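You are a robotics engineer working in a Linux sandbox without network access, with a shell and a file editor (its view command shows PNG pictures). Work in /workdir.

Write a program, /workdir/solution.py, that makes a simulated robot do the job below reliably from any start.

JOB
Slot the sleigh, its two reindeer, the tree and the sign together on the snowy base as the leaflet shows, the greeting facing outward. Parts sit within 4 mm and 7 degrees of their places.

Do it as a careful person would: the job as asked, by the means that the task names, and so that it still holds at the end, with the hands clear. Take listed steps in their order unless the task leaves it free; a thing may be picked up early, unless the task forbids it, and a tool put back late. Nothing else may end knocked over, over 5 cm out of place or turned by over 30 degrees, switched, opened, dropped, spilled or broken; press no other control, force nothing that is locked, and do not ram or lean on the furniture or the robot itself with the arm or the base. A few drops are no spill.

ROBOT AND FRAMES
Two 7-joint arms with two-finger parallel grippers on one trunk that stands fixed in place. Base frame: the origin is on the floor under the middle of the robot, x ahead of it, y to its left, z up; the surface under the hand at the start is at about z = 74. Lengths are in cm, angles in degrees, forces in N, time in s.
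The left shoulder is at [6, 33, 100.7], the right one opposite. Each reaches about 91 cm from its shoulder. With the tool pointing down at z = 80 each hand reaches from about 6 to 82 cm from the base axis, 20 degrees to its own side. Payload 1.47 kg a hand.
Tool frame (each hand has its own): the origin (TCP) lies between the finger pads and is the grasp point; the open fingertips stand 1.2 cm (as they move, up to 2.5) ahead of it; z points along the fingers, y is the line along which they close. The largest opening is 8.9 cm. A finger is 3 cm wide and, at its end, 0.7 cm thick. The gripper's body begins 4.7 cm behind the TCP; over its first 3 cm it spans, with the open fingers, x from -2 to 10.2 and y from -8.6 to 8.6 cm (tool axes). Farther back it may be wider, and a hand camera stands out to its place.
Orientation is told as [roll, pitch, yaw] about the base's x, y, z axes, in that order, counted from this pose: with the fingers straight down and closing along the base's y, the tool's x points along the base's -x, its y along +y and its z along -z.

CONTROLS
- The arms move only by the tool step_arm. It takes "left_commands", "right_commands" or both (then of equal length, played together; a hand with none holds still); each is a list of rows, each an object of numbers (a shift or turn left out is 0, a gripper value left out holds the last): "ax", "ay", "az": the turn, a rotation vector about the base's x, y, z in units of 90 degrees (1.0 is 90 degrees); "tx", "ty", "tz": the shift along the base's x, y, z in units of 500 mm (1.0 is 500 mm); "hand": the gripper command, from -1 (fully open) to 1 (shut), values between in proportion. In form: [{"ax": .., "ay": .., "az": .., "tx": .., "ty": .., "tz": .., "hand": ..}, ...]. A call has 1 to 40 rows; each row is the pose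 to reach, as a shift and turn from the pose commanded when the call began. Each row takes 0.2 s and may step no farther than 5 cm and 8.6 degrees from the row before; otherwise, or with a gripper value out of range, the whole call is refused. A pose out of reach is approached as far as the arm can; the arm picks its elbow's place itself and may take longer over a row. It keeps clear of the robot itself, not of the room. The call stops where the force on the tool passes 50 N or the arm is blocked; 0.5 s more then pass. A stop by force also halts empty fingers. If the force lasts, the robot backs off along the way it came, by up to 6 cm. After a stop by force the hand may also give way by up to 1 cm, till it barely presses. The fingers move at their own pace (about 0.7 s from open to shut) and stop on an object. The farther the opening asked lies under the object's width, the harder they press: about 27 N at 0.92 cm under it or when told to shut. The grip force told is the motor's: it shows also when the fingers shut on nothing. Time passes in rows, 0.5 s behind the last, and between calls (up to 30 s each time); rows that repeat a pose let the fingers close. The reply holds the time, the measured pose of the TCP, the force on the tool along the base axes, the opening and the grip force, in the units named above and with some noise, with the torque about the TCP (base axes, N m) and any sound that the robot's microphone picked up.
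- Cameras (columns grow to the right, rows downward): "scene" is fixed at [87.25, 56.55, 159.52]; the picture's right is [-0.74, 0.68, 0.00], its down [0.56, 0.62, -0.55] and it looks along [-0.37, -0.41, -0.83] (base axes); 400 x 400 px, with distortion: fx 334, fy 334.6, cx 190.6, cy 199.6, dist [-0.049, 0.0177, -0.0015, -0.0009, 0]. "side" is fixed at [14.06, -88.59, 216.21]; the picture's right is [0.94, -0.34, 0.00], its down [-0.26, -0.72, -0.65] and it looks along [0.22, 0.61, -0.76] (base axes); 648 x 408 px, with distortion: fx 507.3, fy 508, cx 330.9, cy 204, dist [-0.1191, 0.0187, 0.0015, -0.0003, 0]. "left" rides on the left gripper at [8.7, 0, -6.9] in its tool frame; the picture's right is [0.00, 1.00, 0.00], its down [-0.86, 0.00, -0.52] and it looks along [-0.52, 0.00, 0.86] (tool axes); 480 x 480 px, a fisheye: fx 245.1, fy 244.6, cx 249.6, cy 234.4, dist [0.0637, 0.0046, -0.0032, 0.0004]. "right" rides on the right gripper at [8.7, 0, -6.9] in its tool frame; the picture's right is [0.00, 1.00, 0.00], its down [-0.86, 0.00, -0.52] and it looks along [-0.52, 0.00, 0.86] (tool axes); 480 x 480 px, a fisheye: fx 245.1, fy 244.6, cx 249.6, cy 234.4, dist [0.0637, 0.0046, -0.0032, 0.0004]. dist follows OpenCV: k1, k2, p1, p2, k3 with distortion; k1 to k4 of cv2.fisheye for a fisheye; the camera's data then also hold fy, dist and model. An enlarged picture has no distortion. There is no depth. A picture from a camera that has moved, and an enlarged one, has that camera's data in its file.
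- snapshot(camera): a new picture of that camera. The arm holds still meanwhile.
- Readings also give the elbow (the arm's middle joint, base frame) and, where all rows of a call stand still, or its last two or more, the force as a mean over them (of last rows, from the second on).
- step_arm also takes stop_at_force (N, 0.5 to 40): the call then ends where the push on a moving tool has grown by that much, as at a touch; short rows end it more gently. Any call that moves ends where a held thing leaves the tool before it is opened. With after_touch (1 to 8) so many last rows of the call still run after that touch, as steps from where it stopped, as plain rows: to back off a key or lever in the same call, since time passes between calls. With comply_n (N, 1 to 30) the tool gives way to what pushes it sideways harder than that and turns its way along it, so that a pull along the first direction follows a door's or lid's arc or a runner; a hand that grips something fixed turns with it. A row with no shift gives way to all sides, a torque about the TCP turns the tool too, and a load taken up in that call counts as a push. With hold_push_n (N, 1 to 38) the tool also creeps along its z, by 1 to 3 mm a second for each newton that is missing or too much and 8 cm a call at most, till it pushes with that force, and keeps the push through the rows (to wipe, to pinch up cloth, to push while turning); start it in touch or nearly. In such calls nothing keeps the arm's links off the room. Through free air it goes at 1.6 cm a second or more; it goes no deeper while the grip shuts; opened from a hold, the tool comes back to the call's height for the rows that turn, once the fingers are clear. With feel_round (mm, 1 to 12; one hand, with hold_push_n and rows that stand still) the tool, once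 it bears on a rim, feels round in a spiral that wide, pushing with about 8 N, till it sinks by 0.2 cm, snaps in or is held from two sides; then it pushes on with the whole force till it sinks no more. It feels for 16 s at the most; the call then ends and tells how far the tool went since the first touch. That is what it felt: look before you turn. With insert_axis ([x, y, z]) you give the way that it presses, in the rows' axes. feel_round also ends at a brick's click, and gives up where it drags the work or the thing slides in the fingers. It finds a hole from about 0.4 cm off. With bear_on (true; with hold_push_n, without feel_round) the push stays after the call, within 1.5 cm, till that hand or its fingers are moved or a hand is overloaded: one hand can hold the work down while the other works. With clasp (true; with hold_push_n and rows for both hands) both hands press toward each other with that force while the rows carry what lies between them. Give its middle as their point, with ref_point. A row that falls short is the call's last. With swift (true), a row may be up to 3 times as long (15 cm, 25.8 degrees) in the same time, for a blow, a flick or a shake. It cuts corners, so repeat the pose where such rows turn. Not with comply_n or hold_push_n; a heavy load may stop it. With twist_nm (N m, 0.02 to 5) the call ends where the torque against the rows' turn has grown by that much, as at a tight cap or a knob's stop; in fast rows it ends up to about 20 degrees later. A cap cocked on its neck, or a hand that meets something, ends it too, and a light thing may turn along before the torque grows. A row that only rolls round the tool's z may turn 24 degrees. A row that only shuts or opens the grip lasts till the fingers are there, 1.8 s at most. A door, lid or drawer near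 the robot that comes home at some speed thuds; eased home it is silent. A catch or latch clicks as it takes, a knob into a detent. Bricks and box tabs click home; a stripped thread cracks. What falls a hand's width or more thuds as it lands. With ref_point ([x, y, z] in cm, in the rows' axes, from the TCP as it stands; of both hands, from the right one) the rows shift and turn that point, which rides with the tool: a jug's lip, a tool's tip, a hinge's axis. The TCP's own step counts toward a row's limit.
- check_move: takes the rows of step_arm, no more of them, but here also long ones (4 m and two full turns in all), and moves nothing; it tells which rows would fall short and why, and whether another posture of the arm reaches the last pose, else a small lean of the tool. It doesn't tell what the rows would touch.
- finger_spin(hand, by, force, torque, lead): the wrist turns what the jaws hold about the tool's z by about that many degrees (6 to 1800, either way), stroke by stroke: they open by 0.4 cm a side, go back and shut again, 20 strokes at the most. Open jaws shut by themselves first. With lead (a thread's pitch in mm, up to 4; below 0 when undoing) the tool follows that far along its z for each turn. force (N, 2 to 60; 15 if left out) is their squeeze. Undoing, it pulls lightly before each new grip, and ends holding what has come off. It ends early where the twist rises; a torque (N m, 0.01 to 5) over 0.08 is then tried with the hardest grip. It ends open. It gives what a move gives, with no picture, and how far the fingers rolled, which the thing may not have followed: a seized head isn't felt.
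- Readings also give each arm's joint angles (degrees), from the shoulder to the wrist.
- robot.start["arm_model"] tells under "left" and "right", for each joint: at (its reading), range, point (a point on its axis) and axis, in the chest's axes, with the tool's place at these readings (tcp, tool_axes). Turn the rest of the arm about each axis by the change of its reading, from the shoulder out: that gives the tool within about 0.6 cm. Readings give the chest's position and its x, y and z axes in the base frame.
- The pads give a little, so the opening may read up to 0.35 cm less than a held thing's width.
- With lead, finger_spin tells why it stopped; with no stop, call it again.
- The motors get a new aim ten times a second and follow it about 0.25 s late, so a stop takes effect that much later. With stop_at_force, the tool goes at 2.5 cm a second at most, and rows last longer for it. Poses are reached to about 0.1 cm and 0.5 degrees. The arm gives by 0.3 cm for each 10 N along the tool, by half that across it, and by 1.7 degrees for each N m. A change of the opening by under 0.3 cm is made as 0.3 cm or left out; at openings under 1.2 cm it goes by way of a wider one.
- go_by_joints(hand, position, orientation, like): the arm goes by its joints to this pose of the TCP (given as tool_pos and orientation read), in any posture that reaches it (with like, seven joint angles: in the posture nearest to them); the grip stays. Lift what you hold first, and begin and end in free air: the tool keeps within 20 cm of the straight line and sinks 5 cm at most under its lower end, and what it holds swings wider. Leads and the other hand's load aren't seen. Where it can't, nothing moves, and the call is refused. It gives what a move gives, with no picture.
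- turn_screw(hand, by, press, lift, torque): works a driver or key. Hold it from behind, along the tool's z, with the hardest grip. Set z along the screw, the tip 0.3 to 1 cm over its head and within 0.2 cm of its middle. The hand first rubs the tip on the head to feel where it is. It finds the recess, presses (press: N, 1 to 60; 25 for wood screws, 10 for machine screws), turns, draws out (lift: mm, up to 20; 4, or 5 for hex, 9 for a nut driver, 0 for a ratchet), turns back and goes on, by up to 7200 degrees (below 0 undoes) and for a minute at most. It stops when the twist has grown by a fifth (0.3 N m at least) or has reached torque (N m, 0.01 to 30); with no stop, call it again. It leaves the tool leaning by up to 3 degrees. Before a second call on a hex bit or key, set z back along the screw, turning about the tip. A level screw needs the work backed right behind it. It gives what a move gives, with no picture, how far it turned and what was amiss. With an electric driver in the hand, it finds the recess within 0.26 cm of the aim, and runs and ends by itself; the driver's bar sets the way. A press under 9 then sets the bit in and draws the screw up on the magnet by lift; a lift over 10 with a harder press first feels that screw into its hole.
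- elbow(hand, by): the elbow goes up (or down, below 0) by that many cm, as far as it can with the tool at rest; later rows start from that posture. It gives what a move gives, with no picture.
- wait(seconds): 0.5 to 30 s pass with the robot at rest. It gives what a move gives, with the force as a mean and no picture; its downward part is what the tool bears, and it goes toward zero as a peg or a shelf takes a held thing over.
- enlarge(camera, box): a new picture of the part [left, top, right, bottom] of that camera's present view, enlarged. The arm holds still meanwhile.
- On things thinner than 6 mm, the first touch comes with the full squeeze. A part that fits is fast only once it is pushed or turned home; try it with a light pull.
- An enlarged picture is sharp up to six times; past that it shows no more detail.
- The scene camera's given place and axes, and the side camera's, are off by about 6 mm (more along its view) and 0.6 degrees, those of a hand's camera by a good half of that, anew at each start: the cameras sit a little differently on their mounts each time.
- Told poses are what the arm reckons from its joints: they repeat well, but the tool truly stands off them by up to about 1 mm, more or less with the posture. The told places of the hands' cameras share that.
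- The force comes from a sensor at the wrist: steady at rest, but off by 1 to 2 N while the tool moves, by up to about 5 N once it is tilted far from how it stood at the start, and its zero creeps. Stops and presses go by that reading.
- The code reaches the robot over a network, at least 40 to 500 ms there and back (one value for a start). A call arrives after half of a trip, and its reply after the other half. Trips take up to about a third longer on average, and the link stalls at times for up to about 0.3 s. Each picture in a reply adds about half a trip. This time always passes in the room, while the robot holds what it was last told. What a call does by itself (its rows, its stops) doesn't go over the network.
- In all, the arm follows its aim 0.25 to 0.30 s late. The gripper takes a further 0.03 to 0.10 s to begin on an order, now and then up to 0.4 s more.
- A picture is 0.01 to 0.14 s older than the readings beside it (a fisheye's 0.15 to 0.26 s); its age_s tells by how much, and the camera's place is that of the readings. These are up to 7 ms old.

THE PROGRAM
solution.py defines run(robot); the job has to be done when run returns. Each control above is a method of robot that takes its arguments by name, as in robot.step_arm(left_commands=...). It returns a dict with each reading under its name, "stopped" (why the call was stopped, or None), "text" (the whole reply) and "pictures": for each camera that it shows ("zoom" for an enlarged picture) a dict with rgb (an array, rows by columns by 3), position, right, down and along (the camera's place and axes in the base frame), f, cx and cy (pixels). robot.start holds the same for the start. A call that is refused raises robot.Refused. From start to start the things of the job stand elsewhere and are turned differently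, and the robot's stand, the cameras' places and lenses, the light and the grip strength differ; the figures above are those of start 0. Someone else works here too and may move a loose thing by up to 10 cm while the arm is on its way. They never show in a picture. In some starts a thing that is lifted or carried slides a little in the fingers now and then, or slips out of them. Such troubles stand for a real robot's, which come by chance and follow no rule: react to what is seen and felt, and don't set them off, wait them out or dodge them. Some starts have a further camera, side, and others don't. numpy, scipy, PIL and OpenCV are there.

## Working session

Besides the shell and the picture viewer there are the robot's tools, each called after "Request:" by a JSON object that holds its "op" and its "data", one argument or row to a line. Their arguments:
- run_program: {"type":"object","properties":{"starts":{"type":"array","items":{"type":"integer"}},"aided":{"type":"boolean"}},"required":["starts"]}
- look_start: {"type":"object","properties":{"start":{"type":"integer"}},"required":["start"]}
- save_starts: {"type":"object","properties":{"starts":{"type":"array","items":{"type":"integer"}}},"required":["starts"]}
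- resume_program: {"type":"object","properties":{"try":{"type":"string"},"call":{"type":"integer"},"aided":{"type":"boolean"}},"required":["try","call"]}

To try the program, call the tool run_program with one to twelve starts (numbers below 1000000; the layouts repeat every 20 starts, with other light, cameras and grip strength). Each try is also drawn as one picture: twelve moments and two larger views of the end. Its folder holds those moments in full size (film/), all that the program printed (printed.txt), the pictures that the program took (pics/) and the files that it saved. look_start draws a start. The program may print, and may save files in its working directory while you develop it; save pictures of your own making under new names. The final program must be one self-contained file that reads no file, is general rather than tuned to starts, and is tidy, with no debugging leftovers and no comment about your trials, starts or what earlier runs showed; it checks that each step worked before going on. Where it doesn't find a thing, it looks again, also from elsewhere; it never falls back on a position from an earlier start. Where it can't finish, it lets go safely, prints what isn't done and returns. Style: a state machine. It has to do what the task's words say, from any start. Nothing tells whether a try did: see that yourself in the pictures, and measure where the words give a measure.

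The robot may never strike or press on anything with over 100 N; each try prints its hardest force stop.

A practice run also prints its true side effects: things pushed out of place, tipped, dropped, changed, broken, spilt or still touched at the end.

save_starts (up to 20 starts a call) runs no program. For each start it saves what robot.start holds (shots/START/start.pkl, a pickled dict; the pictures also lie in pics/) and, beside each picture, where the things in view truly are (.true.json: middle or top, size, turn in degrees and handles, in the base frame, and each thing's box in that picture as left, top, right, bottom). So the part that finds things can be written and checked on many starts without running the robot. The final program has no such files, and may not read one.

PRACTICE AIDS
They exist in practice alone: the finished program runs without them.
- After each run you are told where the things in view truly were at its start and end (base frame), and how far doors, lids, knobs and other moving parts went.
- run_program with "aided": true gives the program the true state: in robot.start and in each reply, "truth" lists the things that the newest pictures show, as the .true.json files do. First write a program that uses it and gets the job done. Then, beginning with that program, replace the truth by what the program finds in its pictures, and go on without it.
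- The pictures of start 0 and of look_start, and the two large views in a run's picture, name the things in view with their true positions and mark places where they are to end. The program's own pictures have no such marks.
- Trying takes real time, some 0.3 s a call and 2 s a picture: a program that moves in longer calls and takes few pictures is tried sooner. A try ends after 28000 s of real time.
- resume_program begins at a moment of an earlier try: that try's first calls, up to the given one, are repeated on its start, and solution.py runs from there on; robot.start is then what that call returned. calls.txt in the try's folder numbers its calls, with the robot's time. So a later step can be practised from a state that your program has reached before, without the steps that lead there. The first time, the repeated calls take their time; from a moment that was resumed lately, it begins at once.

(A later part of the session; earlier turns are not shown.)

```bash
cd /workdir; cat src/d_plan.py src/e_find.py
```

```text
# ------------------------------------------------------------------ planning


def clearance(T, width, points, skip=0):
    """The least distance from the gripper, at pose T, to these points; the pads may come nearest."""
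    points = apply(inv(T), points[np.linalg.norm(points[:, :2] - T[:2, 3], axis=1) < 16])
    points = points[points[:, 2] < 4]
    if not len(points):
        return 10.
    boxes = np.sort(np.array(hand_boxes(width)), axis=2)
    outside = abs(points[:, None] - boxes.mean(2)) - np.ptp(boxes, axis=2) / 2
    gaps = outside.max(2).min(0) - np.r_[0, 0, np.full(len(boxes) - 2, .1)]
    return gaps[skip:].min()


def comes_down(T, width, points, margin):
    return all(clearance(raised(T, dz), width, points) >= margin for dz in (0, .8, 2, 4))


def goals(part):
    """The poses on the base that are right for this part."""
    return [part.goal] if part.name in ONE_WAY else [part.goal, part.goal @ flat(0, 0, 0, 180)]


@functools.lru_cache(maxsize=None)
def grasps(kind):
    """The opening for a kind of part, and its grasps from the best down, as (merit, tool in its frame)."""
    if kind == 'seat':
        return 6.8, [(1, flat(0, 0, tip_lead(5.6) - .5, yaw) @ DOWN) for yaw in (90, -90)]
    solid = Solid(OUTLINES[kind], 0, PLY, 'brown', 'burnt')
    pad = np.array(list(itertools.product(np.linspace(-1.4, 1.4, 15), [0], np.linspace(.1, 3.7, 19))))
    heights = np.arange(max(1, solid.hi[1] - (7.2 if kind == 'wall' else 3.8)), solid.hi[1], .1)
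    found = []
    for x, z, tilt in itertools.product(np.arange(-2.4, 2.5, .3), heights, (0, -15, 15, -28, 28)):
        tip = pose((x, 0, z), (0, tilt, 0))
        touching = apply(tip, pad)[:, [0, 2]]
        touching = touching[solid.covers(touching)]
        if len(touching) < 20:
            continue
        middle = touching.mean(0)
        radius = np.linalg.norm(touching - middle, axis=1).mean()
        merit = radius * min(len(touching) / 80, 1) ** .5 - .1 * abs(middle[0]) - .05 * abs(x) - .015 * abs(tilt)
        found += [(merit, tip @ flat(0, 0, tip_lead(PLY), yaw) @ DOWN) for yaw in (0, 180)]
    return PLATE_OPENING, sorted(found, key=lambda grasp: -grasp[0])


def near(points, T, radius):
    return points[np.linalg.norm(points[:, :2] - T[:2, 3], axis=1) < radius]


def plan_grasp(rig, arm, part):
    """The opening, the tool's pose in the part's frame, and the goal that goes with it."""
    opening, ranked = grasps(part.name)
    around, own = rig.obstacles(part), apply(part.pose, part.rim)
    at_pick, at_place = near(around, part.pose, 18), near(around, rig.base.pose @ part.goal, 18)
    best = (-np.inf,)
    for merit, grasp in ranked:
        if merit < best[0]:
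            break
        pick = part.pose @ grasp
        for goal in goals(part):
            place = rig.base.pose @ goal @ grasp
            slack = min(arm.slack(raised(pick, 1)), arm.slack(raised(place, part.travel + 1)))
            rolls = abs(arm.roll_at(pick) - arm.roll_at(place))
            worth = merit - arm.strain(pick) - arm.strain(place) - rolls / 2000 - .3 * max(1.5 - slack, 0)
            if (worth > best[0] and comes_down(place, opening, at_place, .19) and comes_down(pick, opening, at_pick, .19)
                    and clearance(pick, opening, own, skip=10) > .3):
                best = (worth, opening, grasp, goal)
    if len(best) == 1:
        raise Trouble('no room to grip the ' + part.name)
    return best[1:]


def overreach(rig, slab_pose, places):
    """By how much the farthest of these places on a slab, each given with its part, is out of easy reach."""
    slacks = [rig.arms[part.rack.side].slack(tool_at(apply(slab_pose @ place, part.reach), 0)) for part, place in places]
    return max(2 - min(slacks), 0)


def between(start, end, count):
    """Flat poses from start to end, evenly spaced."""
    shift, turn = difference(end, start)
    return [pose(start[:3, 3] + a * shift, (0, 0, yaw_of(start) + a * turn[2])) for a in np.linspace(0, 1, count)]


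def room(rig, slab, T):
    """The gaps from the base or a rack, at pose T, to the other two and to the table's near edge."""
    corners = oblong(0, 0, *slab.size[:2])
    rim = np.vstack([np.linspace(a, b, 40) for a, b in zip(corners, np.roll(corners, 1, 0))])
    rim = apply(T, np.c_[rim, np.zeros(len(rim))])
    others = [other for other in (rig.base, *rig.racks.values()) if other is not slab]
    gaps = [(abs(apply(inv(other.pose), rim)[:, :2]) - np.array(other.size[:2]) / 2).max(1).min() for other in others]
    return np.r_[gaps, rim[:, 0].min() - rig.edge]


def way_is_free(rig, slab, target):
    least = np.minimum(room(rig, slab, slab.pose) - .1, 2)
    return all((room(rig, slab, T) >= least).all() for T in between(slab.pose, target, 9)[::-1])


def base_target(rig, places):
    """The nearest pose to which the base can slide so that these places are within easy reach."""
    start, options = rig.base.pose, []
    for x, y, yaw in itertools.product(np.arange(-18, 3, 1.5), np.arange(-12, 13, 1.5), range(-28, 29, 7)):
        T = flat(x, y) @ start @ flat(0, 0, 0, yaw)
        options.append((8 * overreach(rig, flat(.8, 0) @ T, places) + np.hypot(x, y) + .35 * abs(yaw), T))
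    return next(T for _, T in sorted(options, key=lambda option: option[0]) if way_is_free(rig, rig.base, T))


def plan_press(rig, slab, target):
    """Where to press on the base or a rack with open fingers to slide it: the arm, and its tool in the slab's frame."""
    points = rig.obstacles(slab)
    length, width, _ = slab.size
    best = (np.inf, None, None)
    for x, y, yaw, arm in itertools.product(np.arange(-12, 13, 2.), np.arange(-11, 12, 1.1), (0, 90, 180, 270),
                                            rig.arms.values()):
        press = flat(x, y, tip_lead(FULL_OPENING), yaw) @ DOWN
        tips = apply(press, [[0, -5, 0], [0, 5, 0]])
        if (abs(tips[:, :2]) > [length / 2 - 1.5, width / 2 - 1.5]).any():
            continue
        ends = [slab.pose @ press, target @ press]
        cost = np.hypot(x, y) + sum(5 * arm.strain(T) + 5 * max(3 - arm.slack(T), 0) - arm.slack(T) / 20 for T in ends)
        if (cost < best[0] and abs(arm.roll_at(ends[0]) - arm.roll_at(ends[1])) < 150
                and comes_down(ends[0], FULL_OPENING, points, .4)):
            best = (cost, arm, press)
    if best[1] is None:
        raise Trouble('no room to press on the ' + slab.name)
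    return best[1:]
# ------------------------------------------------------------------ finding things

LOOKOUTS = ((52, 40, 106, -90), (42, 22, 108, -30), (60, 24, 102, -70), (36, 44, 102, -50))
PARKING = (34, 50, 100, -90)


def mirrored_pose(arm, x, y, z, yaw):
    return tool_at((x, arm.sign * y, z), arm.sign * yaw)


def aimed_at(target, yaw, distance, tilt=(0, 0)):
    """The tool's pose from which its camera has the target in full view, ahead of the fingers."""
    T = tool_at((0, 0, 0), yaw, tilt)
    T[:3, 3] = target - apply(T @ CAMERA_MOUNT, distance * np.array([0, -.17, .985]))
    return T


def yaw_for_roll(arm, target, roll):
    return arm.bearing(pose(target)) + arm.sign * (roll - 180)


def make_room(rig, arm):
    """Parks the other arm."""
    other = rig.other(arm)
    parking = mirrored_pose(other, *PARKING)
    if np.linalg.norm(other.pose[:3, 3] - parking[:3, 3]) > 3:
        other.travel(parking)


def refit(rig, slab, views, focus, span=.6):
    """Fits the base or a rack, with its parts, to the views. Keeps the old pose where they disagree."""
    before = slab.local
    place = slider(slab, (0, 1, 2, 5), apply(inv(slab.pose), focus))
    match = fit(views, rig.group(slab), rig.scene, place, (1, 1, .08, 3), (span, span, 0, 1 + span))
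    if match.count() > 60 and match.share() > .6 and match.support[:2].min() > .55 and match.spread[:2].max() < .08:
        return match
    slab.local = before
    return None


def search(rig, slab, views, near_to=None):
    """Searches wide views for the base or a rack. Returns whether it was found."""
    table, group = TableMap(views, TABLE_Z + slab.size[2]), rig.group(slab)
    before, best = slab.local, (.55, None)
    for candidate in slab_candidates(table, slab, 4, near_to):
        view = min(views, key=lambda view: np.linalg.norm(view.camera[:3, 3] - candidate[:3, 3]))
        slab.local = candidate
        match = fit([view], group, group, slider(slab, (0, 1, 5)), (1, 1, 3), (.8, .8, 3))
        score = (match.share() + match.support[:2].min()) / 2
        if match.count() > 150 and score > best[0]:
            best = (score, slab.local)
    slab.local = before if best[1] is None else best[1]
    return best[1] is not None


def find_again(rig, arm, slab):
    """Finds the base or a rack that is no longer where it was, from one place after another."""
    last = slab.pose
    for roll, near_to in ((None, last), (90, last), (-90, last), (20, None)):
        height = max(rig.clear_height(arm, arm.pose), 97)
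        if roll is None:
            arm.travel(at_height(arm.pose, height))
        else:
            arm.travel(at_height(aimed_at(last[:3, 3], yaw_for_roll(arm, last[:3, 3], roll), 30), height))
        if search(rig, slab, [arm.snapshot()], near_to):
            return
    raise Trouble('the ' + slab.name + ' is not to be seen')


def sight(rig, arm, slab, focus):
    """Looks at a point of the base or a rack from where the arm is. Returns the view if the slab is there."""
    view = arm.look(focus)
    if refit(rig, slab, [view], focus) or refit(rig, slab, [view], focus, 2):
        return view
    return None


def calibrate(rig, arm):
    """Finds how the arm's camera truly sits on its mount, from the base seen in several postures."""
    base, views, sightings = rig.base, [], []
    marks = np.c_[np.vstack(SLOTS), np.zeros(4 * len(SLOTS))]
    make_room(rig, arm)
    for roll, lean, distance in ((115, 0, 20), (60, 22, 26), (0, 0, 20), (-60, 22, 26), (-115, 0, 20)):
        focus = apply(base.pose, (-2.5, 0, 0))
        yaw = yaw_for_roll(arm, focus, roll)
        tilt = lean * unit(np.cross(focus - arm.shoulder, [0, 0, 1]))[:2]
        T = aimed_at(focus, yaw, distance, tilt)
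        arm.travel(at_height(T, max(T[2, 3], rig.clear_height(arm, T) - 4)))
        view = arm.look(focus)
        place = slider(base, range(6), (-2.5, 0, 0))
        match = fit([view], rig.group(base), rig.scene, place, (1, 1, .4, 1, 1, 3), (2, 2, 0, 0, 0, 3))
        pixels = view.pixels(apply(base.pose, marks))
        level = flat(*base.pose[:2, 3], TABLE_Z + BASE_SIZE[2], yaw_of(base.pose))
        place(np.zeros(6))
        if match.count() < 100 or match.support[:2].min() < .55:
            return False
        base.local = level
        views.append(view)
        sightings.append((view.contains(pixels), pixels))

    def placer():
        move_base, mount = slider(base, (0, 1, 2, 5)), arm.mount_error

        def place(x):
            move_base(x[6:])
            arm.mount_error = mount @ twist(x[:6])
        return place

    def misfit(x):
        place(x)
        errors = [(view.pixels(apply(base.pose, marks)) - pixels)[inside].ravel()
                  for view, (inside, pixels) in zip(views, sightings)]
        return np.concatenate(errors + [4 * x / priors])

    before, place, priors = arm.mount_error, placer(), np.array([.4, .4, .4, .6, .6, .6, 2, 2, .04, 3])
    if np.abs(misfit(least_squares(misfit, np.zeros(10)).x)[:-10]).mean() > 3:
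        arm.mount_error = before
        return False
    fit(views, rig.group(base), rig.scene, placer(), priors / 8, reach=6)
    return True
```

```bash
cd /workdir; cat src/f_job.py; cat dev/footer.py dev/lib.py dev/show.py dev/ins.sh dev/t5.py dev/t7.py
```

```text
# ------------------------------------------------------------------ the job

HOME_TOLERANCE = 0.18


def descent(arm, T, gentle=()):
    """Rows straight down to T; they are short near the given heights above T, where a touch may come."""
    height, poses = arm.pose[2, 3] - T[2, 3], []
    while height > 0:
        height = max(height - (.15 if any(-.3 < height - h < .45 for h in gentle) else .4), 0)
        poses.append(raised(T, height))
    return poses + [T]


def held_pose(part, tool):
    """The part's pose in the tool frame once the pads have centred it between them."""
    local = inv(tool) @ part.pose
    across = local[:3, 0 if part.name == 'seat' else 1]
    onto = np.array([0, np.sign(across[1]), 0])
    local = pose(turn=np.degrees(np.cross(across, onto))) @ local
    local[1, 3] = 0
    return local


class Job:
    """The state machine. Each state is a method that returns the next state, or None at the end."""

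    def __init__(self, robot):
        self.rig = Rig(robot)
        self.todo = list(self.rig.parts)
        self.uncalibrated = list(self.rig.arms.values())
        self.part = self.arm = self.opening = self.grasp = self.goal = None
        self.visits = {}

    def run(self):
        state = self.survey
        while state is not None:
            key = (state.__name__, self.part)
            self.visits[key] = self.visits.get(key, 0) + 1
            try:
                state = state() if self.visits[key] <= 8 else self.give_up()
            except Trouble as trouble:
                print('Trouble:', trouble)
                state = self.give_up()

    def survey(self):
        """Finds the base and both racks."""
        rig, views = self.rig, []
        missing = [rig.base, *rig.racks.values()]
        for lookout in LOOKOUTS:
            for arm in rig.arms.values():
                arm.travel(mirrored_pose(arm, *lookout))
            views += [arm.snapshot() for arm in rig.arms.values()]
            missing = [slab for slab in missing if not search(rig, slab, views[-2:])]
            if not missing:
                rig.edge = table_edge(TableMap(views, TABLE_Z, xs=(10, 45))) or rig.edge
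                return self.calibrate
        raise Trouble('the ' + missing[0].name + ' is not to be seen')

    def calibrate(self):
        arm = self.uncalibrated[-1]
        if calibrate(self.rig, arm):
            self.uncalibrated.pop()
        else:
            find_again(self.rig, arm, self.rig.base)
        return self.calibrate if self.uncalibrated else self.choose

    def choose(self):
        """Takes up the next part in the leaflet's order."""
        rig = self.rig
        if not self.todo:
            return self.finish
        self.part = self.todo[0]
        self.arm = rig.arms[self.part.rack.side]
        if overreach(rig, rig.base.pose, self.places()) > .5:
            return self.draw_base
        if overreach(rig, self.part.rack.pose, [(self.part, raised(self.part.local, -3))]) > .5:
            return self.draw_rack
        return self.approach

    def places(self):
        return [(part, raised(part.goal, part.travel)) for part in self.todo]

    def slide(self, slab, target):
        """Presses on the base or a rack with the fingertips and slides it over the table."""
        rig = self.rig
        arm, press = plan_press(rig, slab, target)
        make_room(rig, arm)
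        arm.travel(raised(slab.pose @ press, 9), FULL_OPENING)
        if not sight(rig, arm, slab, apply(slab.pose, press[:3, 3] * [1, 1, 0])):
            find_again(rig, arm, slab)
            return
        start = slab.pose
        arm.must(arm.move(raised(start @ press, 1.5), stop_at_force=10))
        arm.follow(descent(arm, raised(start @ press, -.3), [.3]), stop_at_force=4)
        press = inv(start) @ arm.pose
        shift, turn = difference(target, start)
        path = between(start, target, int(np.linalg.norm(shift) / .8 + abs(turn[2]) / 3) + 2)
        arm.follow([T @ press for T in path[:1] * 5 + path + path[-1:]], hold_push_n=22)
        moved = arm.pose @ inv(press)
        slab.local = flat(*moved[:2, 3], start[2, 3], yaw_of(moved))
        arm.must(arm.move(raised(arm.pose, 10)))
        if not sight(rig, arm, slab, apply(slab.pose, press[:3, 3] * [1, 1, 0])):
            find_again(rig, arm, slab)

    def draw_base(self):
        """Slides the base to where the arms reach all places on it."""
        self.slide(self.rig.base, base_target(self.rig, self.places()))
        return self.choose

    def draw_rack(self):
        """Slides a rack nearer until the arm reaches the next part."""
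        rack = self.part.rack
        far = overreach(self.rig, rack.pose, [(self.part, raised(self.part.local, -3))])
        self.slide(rack, flat(-far - .5, 0) @ rack.pose)
        return self.choose

    def approach(self):
        """Goes over the part and finds just where it stands."""
        rig, arm, part = self.rig, self.arm, self.part
        make_room(rig, arm)
        self.opening, self.grasp, self.goal = plan_grasp(rig, arm, part)
        pick = part.pose @ self.grasp
        aside = pick[:3, 1] * 4.5
        aside *= np.sign(aside @ (arm.shoulder - pick[:3, 3]))
        arm.travel(at_height(pose(aside) @ pick, rig.clear_height(arm, pick)), self.opening)
        view = sight(rig, arm, part.rack, apply(part.pose, part.middle))
        if view is None:
            find_again(rig, arm, part.rack)
            return self.choose
        match = fit([view], [part], rig.scene, slider(part, (0, 1)), (.5, .1), (.6, 0))
        if match.share() < .55:
            raise Trouble('the ' + part.name + ' is not in its place')
        return self.grip

    def grip(self):
        """Takes the part and lifts it out of its rack."""
        arm, part = self.arm, self.part
        pick = part.pose @ self.grasp
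        above = raised(pick, apply(part.pose, part.rim)[:, 2].max() - pick[2, 3] + 3.6)
        over = at_height(pick, max(arm.pose[2, 3], above[2, 3]))
        arm.must(arm.follow(arm.line(arm.pose, over) + arm.line(over, above, pace=2.5)))
        arm.must(arm.move(pick, pace=.5, stop_at_force=5))
        arm.align(pick, tolerance=.07, tries=2)
        arm.grip(0)
        if abs(arm.width - (5.6 if part.name == 'seat' else PLY) + .05) > (.4 if part.name == 'seat' else .13):
            raise Trouble('the fingers did not close on the ' + part.name)
        part.attach(arm, held_pose(part, arm.pose))
        arm.held = part
        arm.must(arm.move(raised(arm.pose, 1.5), pace=.5))
        return self.carry

    def seated(self):
        """The tool's pose when the held part is home."""
        return self.rig.base.pose @ self.goal @ inv(self.part.local)

    def carry(self):
        """Brings the part over its place and finds just where that is."""
        rig, arm, part = self.rig, self.arm, self.part
        T = self.seated()
        arm.travel(at_height(T, max(rig.clear_height(arm, T), T[2, 3] + part.travel + 2)))
        if not sight(rig, arm, rig.base, apply(rig.base.pose, self.goal[:3, 3])):
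            find_again(rig, arm, rig.base)
            return self.carry
        return self.aim

    def aim(self):
        """Lowers the part to just above its slots and looks once more."""
        rig, arm, part = self.rig, self.arm, self.part
        hover = raised(self.seated(), part.travel + 1)
        arm.must(arm.follow(arm.line(arm.pose, hover, pace=2) + [hover]))
        view = sight(rig, arm, rig.base, apply(rig.base.pose, self.goal[:3, 3]))
        if view is None:
            return self.carry
        axes = (0, 1, 5) if part.name == 'seat' else (1, 3, 5)
        fit([view], [part], rig.scene, slider(part, axes, part.middle), (.1, .1, 1) if part.name == 'seat' else (.1, .3, .3))
        return self.insert

    def insert(self):
        """Slides the part in, feeling round for the slot where it catches."""
        arm, part = self.arm, self.part
        T = self.seated()
        arm.align(raised(T, part.travel + .3), part.local[:3, 3])
        for spiral in (3, 5, None):
            stopped = arm.follow(descent(arm, raised(T, -.3), [part.travel + .2, .2]), stop_at_force=7)
            if arm.pose[2, 3] - T[2, 3] < HOME_TOLERANCE:
                return self.release
            if spiral:
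                arm.step([{}] * 2, hold_push_n=10, feel_round=spiral, insert_axis=[0, 0, -1])
                T = at_height(arm.pose, T[2, 3])
                if arm.pose[2, 3] - T[2, 3] < HOME_TOLERANCE:
                    return self.release
        arm.must(arm.move(raised(self.seated(), part.travel + 3), pace=1))
        return self.aim

    def release(self):
        """Lets go and looks whether the part sits in its place."""
        rig, arm, part = self.rig, self.arm, self.part
        arm.held = None
        part.attach(rig.base, self.goal)
        arm.grip(self.opening)
        start = arm.pose
        up = at_height(start, rig.clear_height(arm, start))
        aside = start[:3, 1] * 7
        aside *= np.sign(aside @ (arm.shoulder - start[:3, 3]))
        arm.must(arm.follow(arm.line(start, up, pace=2) + arm.line(up, pose(aside) @ up)))
        view = sight(rig, arm, rig.base, apply(part.pose, part.middle))
        if view is not None:
            fit([view], [part], rig.scene, slider(part, range(6)), (.05, .05, .5, 3, 3, 1), (0, 0, .8, 0, 0, 0))
            part.attach(rig.base, self.goal)
        self.todo.remove(part)
        return self.choose

    def finish(self):
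        for arm in self.rig.arms.values():
            make_room(self.rig, arm)

    def give_up(self):
        print('Not done:', ', '.join(part.name for part in self.todo))


def run(robot):
    Job(robot).run()


# ---- development aids
import pickle, sys, time
np.set_printoptions(precision=2, suppress=True, linewidth=220)
_log = open('log.txt', 'w'); _S = dict(t=0, n=0, job=None)
def log(*a): print('%6.1f' % _S['t'], *a, file=_log, flush=True)
_view = Arm.view
def view(self, picture):
    v = _view(self, picture); _S['n'] += 1; v.n = _S['n']; v.rgb = picture['rgb']; g = self.rig
    par = lambda b: None if b.parent is None else getattr(b.parent, 'name', None) or b.parent.side
    p = {k: w for k, w in picture.items() if k != 'rgb'}; p['png'] = cv2.imencode('.png', picture['rgb'])[1]
    v.rec = dict(pic=p, side=self.side, t=_S['t'], state=_S.get('state'), part=_S.get('part'),
                 arms={s: (a.pose, a.width, a.mount_error) for s, a in g.arms.items()},
                 bodies=[(par(b), b.local) for b in (g.base, *g.racks.values(), *g.parts)])
    pickle.dump(v.rec, open('v%03d.pkl' % v.n, 'wb'))
    return v
Arm.view = view
_fit = fit
def fit(views, targets, scene, place, priors, spans=None, reach=4):
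    t = time.process_time(); m = _fit(views, targets, scene, place, priors, spans, reach)
    log('   fit', [v.n for v in views], targets[0].name, len(targets), 'x', m.x, 'sp', m.spread, 'share %.2f' % m.share(), m.count(), 'sup', m.support, '%.1fs' % (time.process_time() - t))
    return m
_call = Rig.call
def call(self, control, **kw):
    r = _call(self, control, **kw); _S['t'] = r.get('t', _S['t'])
    if control not in ('snapshot', 'enlarge'):
        side = kw.get('hand') or ('left' if 'left_commands' in kw else 'right'); a = self.arms[side]; j = _S['job']; extra = ''
        if a.held is not None and j.goal is not None and _S.get('state') in ('aim', 'insert'):
            e = inv(self.base.pose @ j.goal) @ a.held.pose; extra = 'err %s %s' % ((10 * e[:3, 3]).round(1), turn_of(e).round(1))
        txt = [l[:110] for l in r['text'].split('\n') if not l.startswith(('left', 'right', 'chest', 't:'))]
        log('  ', side, len(kw.get(side + '_commands', [])), {k: v for k, v in kw.items() if 'commands' not in k} or '', a.pose[:3, 3], 'j7 %d' % a.roll, 'w', a.width, 'F', a.force, extra, txt or '')
    return r
Rig.call = call
def _wrap(name, f):
    def g(self, *a):
        _S['job'] = self; _S['state'] = name; _S['part'] = self.part and self.rig.parts.index(self.part)
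        log(name.upper(), self.part and (self.part.name, _S['part']))
        try: return f(self, *a)
        except Trouble as e: log('TROUBLE', e); raise
        finally:
            if name in ('calibrate',): log('mounts', [np.r_[a.mount_error[:3, 3], turn_of(a.mount_error)] for a in self.rig.arms.values()])
            if name in ('survey', 'draw_base', 'draw_rack', 'calibrate'): log('slabs', [b.local is not None and np.r_[b.pose[:3, 3], yaw_of(b.pose)] for b in (self.rig.base, *self.rig.racks.values())], self.rig.edge)
    g.__name__ = name
    return g
for _n, _f in list(vars(Job).items()):
    if callable(_f) and _n not in HELPERS and not _n.startswith('_'): setattr(Job, _n, _wrap(_n, _f))
import sys,glob,pickle,json,time,os
import numpy as np
np.set_printoptions(precision=3,suppress=True,linewidth=200)
for _f in sorted(glob.glob('/workdir/src/[a-z]_*.py')): exec(compile(open(_f).read(),_f,'exec'))
def load(pat): return [pickle.load(open(f,'rb')) for f in sorted(glob.glob(pat))]
def toolT(r,h):
    T=np.eye(4); T[:3,:3]=Rotation.from_euler('xyz',r[h+'_orientation'],degrees=True).as_matrix(); T=T@DOWN; T[:3,3]=r[h+'_tool_pos']; return T
class FakeArm:
    def __init__(s,six=np.zeros(6)): s.mount_error=twist(np.array(six,float))
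CAL0={'left':FakeArm([-0.231,-0.424,-0.075,0.19,-0.791,-0.135]),'right':FakeArm([-0.254,0.194,0.498,-0.026,-0.208,0.221])}
def handbody(r,h):
    b=Body(h+' hand',hand_solids(r[h+'_width']),2); b.local=toolT(r,h); return b
def mkview(p,arms=CAL0,r=None):
    r=r or p['read']; h=min(('left','right'),key=lambda h:np.linalg.norm((toolT(r,h)@CAMERA_MOUNT)[:3,3]-p['position']))
    v=View(p,arms[h],toolT(r,h),[handbody(r,k) for k in('left','right')]); v.rgb=p['rgb']; v.side=h; return v
def overlay(v,targets,scene,k=2,gamma=.8):
    im=cv2.resize(((v.rgb/255.)**gamma*255).astype(np.uint8),None,fx=k,fy=k,interpolation=cv2.INTER_CUBIC)
    e=Edges(v,targets,scene)
    if len(e):
        o,f=e.measure(3)
        for p,a,b in zip(e.pixels,o,f):
            cv2.circle(im,tuple(np.rint(((p+.5)*k-.5)*16).astype(int)),12,(0,255,0) if b and abs(a)<.7 else (255,255,0) if b and abs(a)<1.5 else (255,0,0),-1,cv2.LINE_AA,4)
    return im
def save(name,ims,n=2):
    ims=list(ims)
    while len(ims)%n: ims.append(ims[0]*0)
    cv2.imwrite('/workdir/tmp/'+name,np.vstack([np.hstack(ims[i:i+n]) for i in range(0,len(ims),n)])[...,::-1])
def world():
    base=make_base(); racks={s:make_rack(s) for s in('left','right')}
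    parts=[Part(k,racks[r],a,b,c) for k,r,a,b,c in LEAFLET]; return base,racks,parts

class Rb:
    class Refused(Exception): pass
    start=pickle.load(open('/workdir/shots/0/start.pkl','rb'))
def rundir(run): return glob.glob(f'/workdir/runs/{run}')[0] if '_' in str(run) else glob.glob(f'/workdir/runs/{int(run):03d}_*')[0]
def rec(run,n,g=None):
    r=pickle.load(open(f'{rundir(run)}/v{n:03d}.pkl','rb')); fresh=g is None; g=g or Rig(Rb())
    for s,(T,w,M) in r['arms'].items():
        a=g.arms[s]; a.width=w; a.body=Body('hand',hand_solids(round(float(np.clip(w,0,8.88)),1)),2); a.body.local=T
        if fresh: a.mount_error=M
    if fresh:
        names={'base':g.base,'left rack':g.racks['left'],'right rack':g.racks['right'],None:None,**g.arms}
        for b,(par,L) in zip((g.base,*g.racks.values(),*g.parts),r['bodies']):
            b.parent,b.local=names[par],L
            if par in g.arms: g.arms[par].held=b
    p=dict(r['pic']); p['rgb']=cv2.imdecode(p['png'],1); v=g.arms[r['side']].view(p); v.rgb=p['rgb']; v.rec=r
    return g,v
from lib import *
run=sys.argv[1]; raw='raw' in sys.argv; ims=[]; ns=[a for a in sys.argv[2:] if a!='raw']
for n in ns:
    g,v=rec(run,int(n)); k=2 if len(ns)<=4 else 1
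    im=cv2.resize(v.rgb,None,fx=k,fy=k,interpolation=cv2.INTER_CUBIC) if raw else overlay(v,g.scene,g.scene,k)
    cv2.putText(im,'%s %s %s'%(n,v.rec['state'],v.rec['part']),(5,18),0,.6,(255,0,255),2); ims.append(im)
save('s.png',ims,min(len(ims),2 if len(ns)<=4 else 4))
#!/bin/bash
# insertion summary of a run
awk '/ (AIM|INSERT|RELEASE|CHOOSE|APPROACH|GRIP|CARRY|TROUBLE)/{st=$2} st=="INSERT"||/TROUBLE/' $1/log.txt | sed -e "s/stopped in row/row/; s/ (\(left\|right\) hand)//; s/the force on the tool changed.*/FORCE/; s/; the commanded.*//; s/'insert_axis': \[0, 0, -1\]//; s/hold_push_n/push/; s/stop_at_force/stop/; s/\[[ 0-9.-]*\] j7 -\?[0-9]* w [0-9.]*//; s/the \(left\|right\) tool went since the first touch/went/" | tr -s ' ' | cut -c1-190
from lib import *
class Rb:
    class Refused(Exception): pass
def rig_for(i):
    r=Rb(); r.start=pickle.load(open(f'shots/{i}/start.pkl','rb')); th=json.load(open(f'shots/{i}/pics/000_scene.true.json'))['things']
    g=Rig(r); g.base.local=flat(*th[0]['centre'][:2],75.6,th[0]['yaw']); g.racks['left'].local=flat(*th[1]['centre'][:2],75.3,th[1]['yaw'])@flat(-.2,-6.6); g.racks['right'].local=flat(*th[14]['centre'][:2],75.3,th[14]['yaw'])@flat(0,2.2)
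    return g
EDGE=[20,19,24,24,19,20,29,20,20,24.5,24.5,25,20,25,20,20,24.5,24.5,19.5,20]
if __name__=='__main__':
  g=rig_for(15)
  for p in g.parts:
    t=time.time(); arm=g.arms[p.rack.side]; o,G,goal=plan_grasp(g,arm,p)
    print(p.name,apply(G,[0,0,2.5]).round(2),yaw_and_tilt(G),round(arm.roll_at(p.pose@G)),round(arm.roll_at(g.base.pose@goal@G)),'%.1f'%(time.time()-t)); p.attach(g.base,goal)
  ims=[]
  for i in range(20):
    g=rig_for(i); im=np.full((320,480,3),255,np.uint8); out=''; t=time.time()
    def px(P): return np.rint(np.c_[(60-P[:,1])*4,(90-P[:,0])*4]).astype(np.int32)
    def draw(b,c): cv2.polylines(im,[px(apply(b.pose,np.c_[oblong(0,0,*b.size[:2]),np.zeros(4)]))],True,c); cv2.circle(im,tuple(px(apply(b.pose,[[15,0,0]]))[0].tolist()),3,c) if b.name=='base' else 0
    for r in g.racks.values(): draw(r,(0,0,0))
    draw(g.base,(0,0,255)); cv2.line(im,(0,int((90-EDGE[i])*4)),(480,int((90-EDGE[i])*4)),(0,0,0))
    for k in range(4):
        e=excess_reach(g,g.base.pose,g.parts,0); out+=' %.1f'%e
        if e<68.5: break
        c=plan_shove(g,g.parts,EDGE[i])
        if c is None: out+=' none'; break
        arm,s,yaw=c; P=np.array([s.tool(g.base.pose@m,yaw)[:3,3] for m in s.path]); cv2.polylines(im,[px(P)],False,(255,0,0),2)
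        g.base.local=g.base.pose@s.path[-1]; draw(g.base,(0,160,0)); out+=' [%s %g %g]'%(arm.side,s.length,s.bend)
    print(i,out,'%.1f s'%(time.time()-t),flush=True); cv2.putText(im,str(i),(5,25),0,.9,(0,0,0),2); ims.append(im)
  save('a.png',ims,4)
from t5 import *
for i in range(20):
    g=rig_for(i); g.edge=EDGE[i]; t=time.time(); pl=[(p,raised(p.goal,p.travel)) for p in g.parts]
    o=overreach(g,g.base.pose,pl); out='%d over %.1f'%(i,o)
    if o>.5:
        T=base_target(g,pl); d,w=difference(T,g.base.pose); arm,P=plan_press(g,g.base,T); out+=' -> %s %.0f left %.1f  %s %s'%(d[:2],w[2],overreach(g,T,pl),arm.side,P[:2,3])
    for s,r in g.racks.items():
        o=overreach(g,r.pose,[(p,raised(p.local,-3)) for p in g.parts if p.rack is r]); out+=' | %s %.1f'%(s,o)
        if o>.5: arm,P=plan_press(g,r,flat(-o,0)@r.pose); out+=' %s %s'%(arm.side,P[:2,3])
    print(out,'%.1fs'%(time.time()-t))
g=rig_for(1)
for p in g.parts:
    t=time.time(); arm=g.arms[p.rack.side]; o,G,goal=plan_grasp(g,arm,p)
    print(p.name,apply(G,[0,0,2.5]).round(2),yaw_and_tilt(G),round(arm.roll_at(p.pose@G)),round(arm.roll_at(g.base.pose@goal@G)),'%.1f'%(time.time()-t)); p.attach(g.base,goal)
```

```bash
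cd /workdir; ls runs/010_start1 | head -30; ls runs/010_start1/film; cat runs/010_start1/printed.txt | head; sed -n 1,140p runs/010_start1/log.txt | cut -c1-200
```

```text
calls.txt
film
film.png
log.txt
pics
printed.txt
solution.py
v001.pkl
v002.pkl
v003.pkl
v004.pkl
v005.pkl
v006.pkl
v007.pkl
v008.pkl
v009.pkl
v010.pkl
v011.pkl
v012.pkl
v013.pkl
v014.pkl
v015.pkl
v016.pkl
v017.pkl
v018.pkl
v019.pkl
v020.pkl
v021.pkl
v022.pkl
v023.pkl
00_0s.png
01_41s.png
02_69s.png
03_105s.png
04_159s.png
05_224s.png
06_296s.png
07_421s.png
08_581s.png
09_757s.png
10_840s.png
11_932s.png
   0.0 SURVEY None
   6.4    left 27  [ 49.09  28.17 103.58] j7 -14 w 8.88 F [ 0.3  0.1 -0.3]  
  11.5    left 20  [ 51.93  40.07 105.94] j7 80 w 8.88 F [ 0.2 -0.1  0. ]  
  16.0    right 17  [ 52.03 -39.99 106.01] j7 78 w 8.88 F [0.1 0.1 0. ]  
  16.0    fit [2] base 1 x [0.24 0.03 0.64] sp [0.02 0.02 0.1 ] share 0.87 621 sup [0.73 0.99 0.97] 0.0s
  16.0    fit [2] base 1 x [-0.44  0.05  0.58] sp [0.03 0.02 0.11] share 0.42 625 sup [0.23 0.54 0.67] 0.0s
  16.0    fit [2] base 1 x [0.33 0.24 0.58] sp [0.03 0.02 0.14] share 0.52 615 sup [0.23 0.73 0.54] 0.0s
  16.0    fit [2] base 1 x [0.15 0.17 0.6 ] sp [0.07 0.02 0.13] share 0.40 594 sup [0.05 0.65 0.56] 0.0s
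  16.0    fit [2] left rack 11 x [-0.09  0.21  0.41] sp [0.03 0.02 0.15] share 0.23 1022 sup [0.15 0.24 0.16] 0.1s
  16.0    fit [2] left rack 11 x [-0.03 -0.24  0.55] sp [0.03 0.02 0.15] share 0.26 846 sup [0.27 0.19 0.23] 0.1s
  16.0    fit [1] left rack 11 x [ 0.43 -0.16 -1.13] sp [0.03 0.01 0.09] share 0.95 617 sup [0.98 0.94 0.96] 0.1s
  16.0    fit [1] left rack 11 x [-0.45  0.15 -1.13] sp [0.03 0.01 0.12] share 0.44 865 sup [0.32 0.45 0.44] 0.1s
  16.0    fit [1] left rack 11 x [ 0.13  0.14 -1.35] sp [0.04 0.05 0.27] share 0.11 952 sup [0.13 0.1  0.11] 0.1s
  16.0    fit [1] left rack 11 x [ 0.47 -0.41  0.17] sp [0.05 0.04 0.4 ] share 0.10 998 sup [0.13 0.08 0.11] 0.1s
  16.0    fit [1] left rack 11 x [-0.18  0.35 -0.8 ] sp [0.03 0.05 0.23] share 0.11 991 sup [0.15 0.09 0.12] 0.1s
  16.0    fit [1] left rack 11 x [ 0.52 -0.29 -1.29] sp [0.04 0.04 0.3 ] share 0.10 1019 sup [0.13 0.09 0.1 ] 0.1s
  16.0    fit [2] right rack 10 x [-0.1   0.21  0.62] sp [0.01 0.01 0.07] share 0.95 912 sup [0.95 0.95 0.94] 0.1s
  16.0    fit [2] right rack 10 x [ 0.07 -0.19  0.68] sp [0.02 0.01 0.13] share 0.38 793 sup [0.43 0.33 0.35] 0.1s
  16.0    fit [1] right rack 10 x [ 0.45 -0.13 -1.18] sp [0.03 0.02 0.12] share 0.53 661 sup [0.54 0.54 0.61] 0.1s
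  16.0    fit [1] right rack 10 x [-0.47  0.13 -1.1 ] sp [0.03 0.02 0.13] share 0.43 791 sup [0.4  0.43 0.43] 0.1s
  16.0    fit [1] right rack 10 x [-0.57  0.94 -0.33] sp [0.04 0.05 0.35] share 0.12 915 sup [0.13 0.13 0.07] 0.1s
  16.0    fit [1] right rack 10 x [ 1.22 -1.05  4.51] sp [0.03 0.03 0.22] share 0.18 927 sup [0.22 0.18 0.17] 0.1s
  16.0    fit [1] right rack 10 x [-0.07  0.75 -0.42] sp [0.03 0.05 0.33] share 0.13 928 sup [0.16 0.12 0.08] 0.1s
  16.0    fit [1] right rack 10 x [ 0.12 -0.55  0.21] sp [0.03 0.04 0.25] share 0.16 965 sup [0.22 0.12 0.17] 0.1s
  16.0 slabs [array([ 52.21, -11.39,  75.6 ,  21.64]), array([ 50.23,  21.79,  75.3 , -73.13]), array([ 65.21, -40.65,  75.3 , -89.38])] 19.5
  16.0 CALIBRATE None
  26.5    left 9  [ 34.02  50.01 100.04] j7 65 w 8.88 F [ 0.1  0.3 -0.1]  
  30.6    right 15  [ 49.8  -10.93  87.19] j7 134 w 8.88 F [ 0.1 -0.2  0. ]  
  30.6    fit [3] base 1 x [-0.3  -0.06  0.19 -0.27 -0.24 -0.23] sp [0.01 0.   0.01 0.12 0.06 0.03] share 1.00 511 sup [0.97 1.   0.99 1.   0.99 1.  ] 0.1s
  35.6    right 15  [ 44.45 -15.68  91.77] j7 94 w 8.88 F [-0.2  0.1  0.1]  
  35.6    fit [4] base 1 x [-0.29  0.14  0.19 -0.16  0.01  0.09] sp [0.01 0.01 0.01 0.11 0.07 0.03] share 1.00 625 sup [1. 1. 1. 1. 1. 1.] 0.1s
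  40.9    right 16  [ 48.04 -13.05  87.18] j7 30 w 8.88 F [0.  0.1 0.1]  
  40.9    fit [5] base 1 x [-0.18 -0.13  0.15 -0.22  0.29 -0.06] sp [0.02 0.01 0.01 0.18 0.07 0.04] share 1.00 384 sup [1.   1.   1.   1.   1.   0.99] 0.1s
  46.0    right 16  [ 43.38 -14.66  91.71] j7 -11 w 8.88 F [-0.1  0.2  0.2]  
  46.0    fit [6] base 1 x [-0.13 -0.31  0.07  0.2   0.18  0.03] sp [0.01 0.01 0.01 0.11 0.07 0.03] share 1.00 622 sup [0.99 1.   1.   1.   1.   0.98] 0.1s
  50.9    right 15  [ 50.22 -13.84  87.27] j7 -76 w 8.88 F [-0.1  0.1  0.1]  
  50.9    fit [7] base 1 x [ 0.29 -0.12  0.21  0.02  0.04 -0.01] sp [0.01 0.01 0.01 0.12 0.06 0.03] share 1.00 475 sup [1. 1. 1. 1. 1. 1.] 0.1s
  50.9    fit [3, 4, 5, 6, 7] base 1 x [-0.02  0.   -0.01  0.01  0.01  0.03  0.01  0.   -0.   -0.02] sp [0.01 0.01 0.01 0.02 0.03 0.06 0.   0.   0.   0.06] share 1.00 2644 sup [0.99 1.   0.99 1.   0.9
  50.9 mounts [array([0., 0., 0., 0., 0., 0.]), array([ 0.11, -0.22,  0.06,  0.2 ,  0.16,  0.08])]
  50.9 slabs [array([ 51.78, -11.78,  75.59,  21.45]), array([ 50.23,  21.79,  75.3 , -73.13]), array([ 65.21, -40.65,  75.3 , -89.38])] 19.5
  50.9 CALIBRATE None
  58.8    right 29  [ 39.31 -38.14  96.78] j7 38 w 8.88 F [0.1 0.  0. ]  
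  62.7    right 14  [ 34.05 -50.02  99.97] j7 88 w 8.88 F [ 0.   0.2 -0.1]  
  68.8    left 25  [ 48.88 -14.01  87.19] j7 126 w 8.88 F [ 0.  -0.1  0.1]  
  68.8    fit [8] base 1 x [ 0.21  0.53  0.32  0.25 -0.46  0.09] sp [0.01 0.   0.01 0.12 0.07 0.03] share 0.99 421 sup [0.99 1.   0.98 1.   0.97 0.98] 0.1s
  73.7    left 15  [45.78 -7.22 91.7 ] j7 68 w 8.88 F [ 0.1  0.  -0.1]  
  73.7    fit [9] base 1 x [ 0.33 -0.31  0.34 -0.02 -0.46  0.1 ] sp [0.01 0.01 0.01 0.14 0.09 0.04] share 1.00 537 sup [1. 1. 1. 1. 1. 1.] 0.1s
  79.1    left 16  [ 48.88 -11.33  87.22] j7 16 w 8.88 F [ 0.  -0.1 -0.1]  
  79.1    fit [10] base 1 x [-0.22 -0.59  0.31 -1.07  0.08 -0.13] sp [0.01 0.   0.01 0.13 0.07 0.03] share 1.00 413 sup [1.   1.   0.99 0.99 0.99 1.  ] 0.1s
  84.2    left 16  [45.25 -9.   91.76] j7 -33 w 8.88 F [-0.1  0.2  0.1]  
  84.2    fit [11] base 1 x [-0.59 -0.03  0.44 -0.24  0.21 -0.15] sp [0.01 0.01 0.01 0.16 0.07 0.03] share 1.00 609 sup [1.   1.   1.   1.   0.99 1.  ] 0.1s
  89.1    left 15  [ 50.69 -12.78  87.2 ] j7 -93 w 8.88 F [0.2 0.1 0.2]  
  89.1    fit [12] base 1 x [-0.25  0.3   0.24 -0.04  0.32  0.16] sp [0.02 0.01 0.01 0.12 0.05 0.03] share 1.00 559 sup [0.88 1.   0.99 1.   1.   1.  ] 0.1s
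  89.1    fit [8, 9, 10, 11, 12] base 1 x [ 0.01  0.01  0.   -0.   -0.   -0.1  -0.    0.01  0.01  0.08] sp [0.01 0.01 0.01 0.02 0.03 0.06 0.   0.   0.   0.06] share 1.00 2534 sup [0.99 1.   0.99 1.   
  89.1 mounts [array([ 0.16,  0.13,  0.48, -0.49,  0.05, -0.29]), array([ 0.11, -0.22,  0.06,  0.2 ,  0.16,  0.08])]
  89.1 slabs [array([ 51.76, -11.74,  75.62,  21.78]), array([ 50.23,  21.79,  75.3 , -73.13]), array([ 65.21, -40.65,  75.3 , -89.38])] 19.5
  89.1 CHOOSE None
  89.1 APPROACH ('wall', 0)
  92.1    left 3  [ 50.64 -12.74  90.23] j7 -94 w 8.88 F [ 0.  -0.1 -0.2]  
  96.5    left 17  [52.08 22.97 90.13] j7 -52 w 1.29 F [-0.2  0.1  0.1]  
  96.5    fit [13] left rack 11 x [0.59 0.09 0.01 0.31] sp [0.   0.   0.01 0.02] share 0.99 1110 sup [1.   0.99 0.99 0.99] 0.1s
  96.5    fit [13] wall 1 x [-0.  0.] sp [0.01 0.  ] share 0.98 888 sup [0.99 0.98] 0.1s
  96.5 GRIP ('wall', 0)
  99.5    left 5  [56.69 23.6  89.27] j7 -46 w 1.29 F [0.3 0.2 0.1]  
 104.8    left 21 {'stop_at_force': 5} [56.66 23.58 80.89] j7 -40 w 1.29 F [0.2 0.  0. ]  
 106.2    left 1  [56.68 23.59 80.91] j7 -40 w 0.31 F [ 0.2  0.1 -0.2]  
 108.2    left 5  [56.67 23.67 82.43] j7 -41 w 0.28 F [ 0.   0.1 -0.2]  
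 108.2 CARRY ('wall', 0)
 114.0    left 24  [ 48.34 -10.47  93.15] j7 80 w 0.28 F [ 0.   0.2 -0.4]  
 114.0    fit [14] base 1 x [-0.01 -0.04 -0.   -0.03] sp [0.01 0.01 0.02 0.04] share 1.00 376 sup [1. 1. 1. 1.] 0.0s
 114.0 AIM ('wall', 0)
 117.6    left 9  [ 48.42 -10.39  82.19] j7 85 w 0.28 F [-0.1  0.   0.3] err [ 0.5  0.3 18.8] [-0.   0.   0.4] 
 117.6    fit [15] base 1 x [-0.01  0.04  0.01  0.11] sp [0.02 0.01 0.01 0.05] share 0.94 214 sup [1.   0.93 0.97 0.99] 0.0s
 117.6    fit [15] wall 1 x [ 0.   -0.1  -0.04] sp [0.01 0.06 0.05] share 0.99 130 sup [0.99 1.   0.99] 0.0s
 117.6 INSERT ('wall', 0)
 119.7    left 1  [ 48.36 -10.41  81.52] j7 84 w 0.28 F [-0.1  0.3  0.2] err [-0.1 -0.1 12. ] [-0.1  0.  -0.2] 
 122.8    left 10 {'stop_at_force': 7} [ 48.36 -10.41  80.29] j7 85 w 0.28 F [-0.9  1.5  4.3] err [-0.1 -0.1 -0.3] [-0.1  0.  -0.2] 
 122.8 RELEASE ('wall', 0)
 124.3    left 1  [ 48.34 -10.42  80.05] j7 85 w 1.29 F [-0.1  0.   0.1]  
 127.5    left 11  [45.75 -3.96 90.18] j7 77 w 1.29 F [-0.3  0.1  0. ]  
 127.5    fit [16] base 2 x [-0.07 -0.07  0.03 -0.06] sp [0.   0.   0.01 0.02] share 0.97 1387 sup [1.   0.97 0.98 0.99] 0.1s
 127.5    fit [16] wall 1 x [-0.01  0.02  0.02  0.11  0.19 -0.08] sp [0.01 0.01 0.02 0.07 0.12 0.06] share 0.96 973 sup [0.99 0.97 0.97 0.99 0.99 0.98] 0.1s
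 127.5 CHOOSE ('wall', 0)
 127.5 APPROACH ('wall', 1)
 133.1    left 18  [56.54 23.66 90.23] j7 -47 w 1.29 F [-0.3  0.2  0. ]  
 133.1    fit [17] left rack 10 x [ 0.04 -0.04  0.05 -0.08] sp [0.01 0.   0.01 0.03] share 0.96 973 sup [0.97 0.95 0.95 0.96] 0.1s
 133.1    fit [17] wall 1 x [-0.  0.] sp [0.01 0.  ] share 0.96 842 sup [0.99 0.97] 0.1s
 133.1 GRIP ('wall', 1)
 136.0    left 5  [60.86 24.87 89.21] j7 -47 w 1.29 F [0.  0.2 0. ]  
 141.1    left 20 {'stop_at_force': 5} [60.84 24.87 80.98] j7 -43 w 1.29 F [-0.3 -0.1  0.1]  
 142.6    left 1  [60.87 24.87 80.99] j7 -42 w 0.28 F [ 0.2  0.1 -0.1]  
 144.7    left 5  [60.83 24.86 82.53] j7 -43 w 0.28 F [ 0.   0.  -0.2]  
 144.7 CARRY ('wall', 1)
 150.7    left 24  [ 50.12 -15.09  92.95] j7 80 w 0.28 F [ 0.   0.6 -0.3]  
 150.7    fit [18] base 2 x [ 0.04  0.07 -0.06 -0.08] sp [0.   0.   0.01 0.02] share 0.99 1231 sup [0.99 0.99 0.99 0.99] 0.1s
 150.7 AIM ('wall', 1)
 154.6    left 9  [ 50.22 -15.08  82.2 ] j7 83 w 0.28 F [-0.3  0.1 -0.4] err [ 0.4 -0.2 18.7] [0.1 0.  0.1] 
 154.6    fit [19] base 2 x [ 0.05  0.01 -0.   -0.02] sp [0.   0.   0.01 0.02] share 0.98 967 sup [0.97 0.99 0.98 0.99] 0.1s
 154.6    fit [19] wall 1 x [ 0.   -0.04 -0.02] sp [0.   0.06 0.04] share 0.99 144 sup [0.99 1.   0.99] 0.0s
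 154.6 INSERT ('wall', 1)
 157.0    left 1  [ 50.2  -15.12  81.57] j7 83 w 0.28 F [-0.3  0.1  0. ] err [-0.4 -0.6 12.4] [0.1 0.  0.1] 
 158.3    left 1  [ 50.23 -15.01  81.57] j7 83 w 0.28 F [-0.1  0.1  0.1] err [ 0.3  0.3 12.4] [0.1 0.  0.1] 
 159.5    left 1  [ 50.23 -15.02  81.56] j7 83 w 0.28 F [-0.1  0.1  0.2] err [ 0.2  0.2 12.3] [0.1 0.  0.1] 
 162.5    left 10 {'stop_at_force': 7} [ 50.24 -15.06  80.42] j7 83 w 0.28 F [-0.6  0.3  0.6] err [ 0.2 -0.2  0.9] [0.1 0.  0.1] ['stopped in row 10 (left hand): the force on the tool changed by as mu
 162.5 RELEASE ('wall', 1)
 164.0    left 1  [ 50.24 -15.06  80.42] j7 83 w 1.29 F [-0.2  0.  -0.2]  
 167.5    left 11  [47.66 -8.53 89.9 ] j7 79 w 1.29 F [-0.1  0.1  0. ]  
 167.5    fit [20] base 3 x [-0.02 -0.02  0.03  0.07] sp [0.01 0.   0.01 0.03] share 0.97 854 sup [0.99 0.97 0.98 0.98] 0.1s
 167.5    fit [20] wall 1 x [ 0.02  0.    0.06 -0.17  0.22 -0.04] sp [0.01 0.01 0.02 0.07 0.13 0.06] share 0.96 971 sup [0.99 0.97 0.97 0.99 0.99 0.98] 0.1s
 167.5 CHOOSE ('wall', 1)
 167.5 APPROACH ('bearer', 2)
 173.4    left 18  [34.15 21.39 90.02] j7 -63 w 1.29 F [ 0.  -0.1  0.2]  
 173.4    fit [21] left rack 9 x [-0.06 -0.   -0.06 -0.06] sp [0.01 0.01 0.01 0.03] share 0.96 1133 sup [0.97 0.95 0.93 0.96] 0.1s
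 173.4    fit [21] bearer 1 x [-0.01  0.  ] sp [0.02 0.01] share 0.96 136 sup [0.97 0.96] 0.0s
 173.4 GRIP ('bearer', 2)
 177.4    left 9  [38.47 22.72 81.19] j7 -60 w 1.29 F [-0.1  0.2  0.1]  
 179.8    left 7 {'stop_at_force': 5} [38.49 22.82 78.9 ] j7 -58 w 1.29 F [-0.1  0.1  0.1]  
 181.4    left 1  [38.46 22.82 78.91] j7 -58 w 0.28 F [0.  0.2 0.1]  
 183.4    left 5  [38.43 22.83 80.39] j7 -60 w 0.28 F [-0.3  0.2  0. ]  
 183.4 CARRY ('bearer', 2)
 188.2    left 19  [ 47.68 -13.33  90.92] j7 -7 w 0.28 F [ 0.   0.1 -0.1]  
 188.2    fit [22] base 3 x [-0.01  0.03  0.01 -0.1 ] sp [0.   0.   0.01 0.03] share 0.97 1200 sup [0.99 0.97 0.98 0.97] 0.1s
 188.2 AIM ('bearer', 2)
 191.4    left 6  [ 47.59 -13.41  85.38] j7 -5 w 0.28 F [-0.1  0.   0. ] err [ 0.3 -0.5 40.2] [-0.1  0.2  0.1] 
 191.4    fit [23] base 3 x [ 0.03 -0.06  0.03 -0.02] sp [0.   0.   0.01 0.02] share 0.97 1096 sup [0.96 0.97 0.92 0.98] 0.1s
 191.4    fit [23] bearer 1 x [-0.   -0.02  0.04] sp [0.01 0.27 0.14] share 1.00 44 sup [1. 1. 1.] 0.0s
 191.4 INSERT ('bearer', 2)
 193.8    left 1  [ 47.7  -13.43  84.73] j7 -5 w 0.28 F [-0.2  0.3  0. ] err [ 0.4  0.2 33.3] [-0.1  0.1  0.2] 
 198.1    left 16 {'stop_at_force': 7} [ 47.65 -13.4   81.32] j7 -4 w 0.28 F [-0.7  0.5  3.4] err [ 0.   0.1 -0.8] [ 0.3 -0.  -0.3] 
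 198.1 RELEASE ('bearer', 2)
 199.5    left 1  [ 47.67 -13.33  81.03] j7 -4 w 1.29 F [-0.1  0.2 -0.1]  
 202.7    left 11  [ 41.07 -15.85  89.88] j7 0 w 1.29 F [ 0.   0.1 -0.1]  
 202.7    fit [24] base 4 x [-0.03  0.05 -0.1  -0.01] sp [0.01 0.01 0.01 0.03] share 0.97 1228 sup [0.97 0.97 0.98 0.98] 0.1s
 202.7    fit [24] bearer 1 x [ 0.   -0.01  0.02  0.36 -0.26 -0.5 ] sp [0.04 0.04 0.11 0.62 1.25 0.53] share 1.00 111 sup [1. 1. 1. 1. 1. 1.] 0.0s
 202.7 CHOOSE ('bearer', 2)
 202.7 APPROACH ('bearer', 3)
 207.1    left 11  [37.07 11.89 89.92] j7 -47 w 1.29 F [ 0.1  0.2 -0.3]  
 207.1    fit [25] left rack 8 x [-0.01  0.01 -0.01  0.01] sp [0.01 0.01 0.01 0.03] share 0.98 829 sup [0.98 0.97 0.97 0.99] 0.1s
 207.1    fit [25] bearer 1 x [-0.02  0.01] sp [0.02 0.01] share 0.96 136 sup [0.97 0.97] 0.0s
 207.1 GRIP ('bearer', 3)
```

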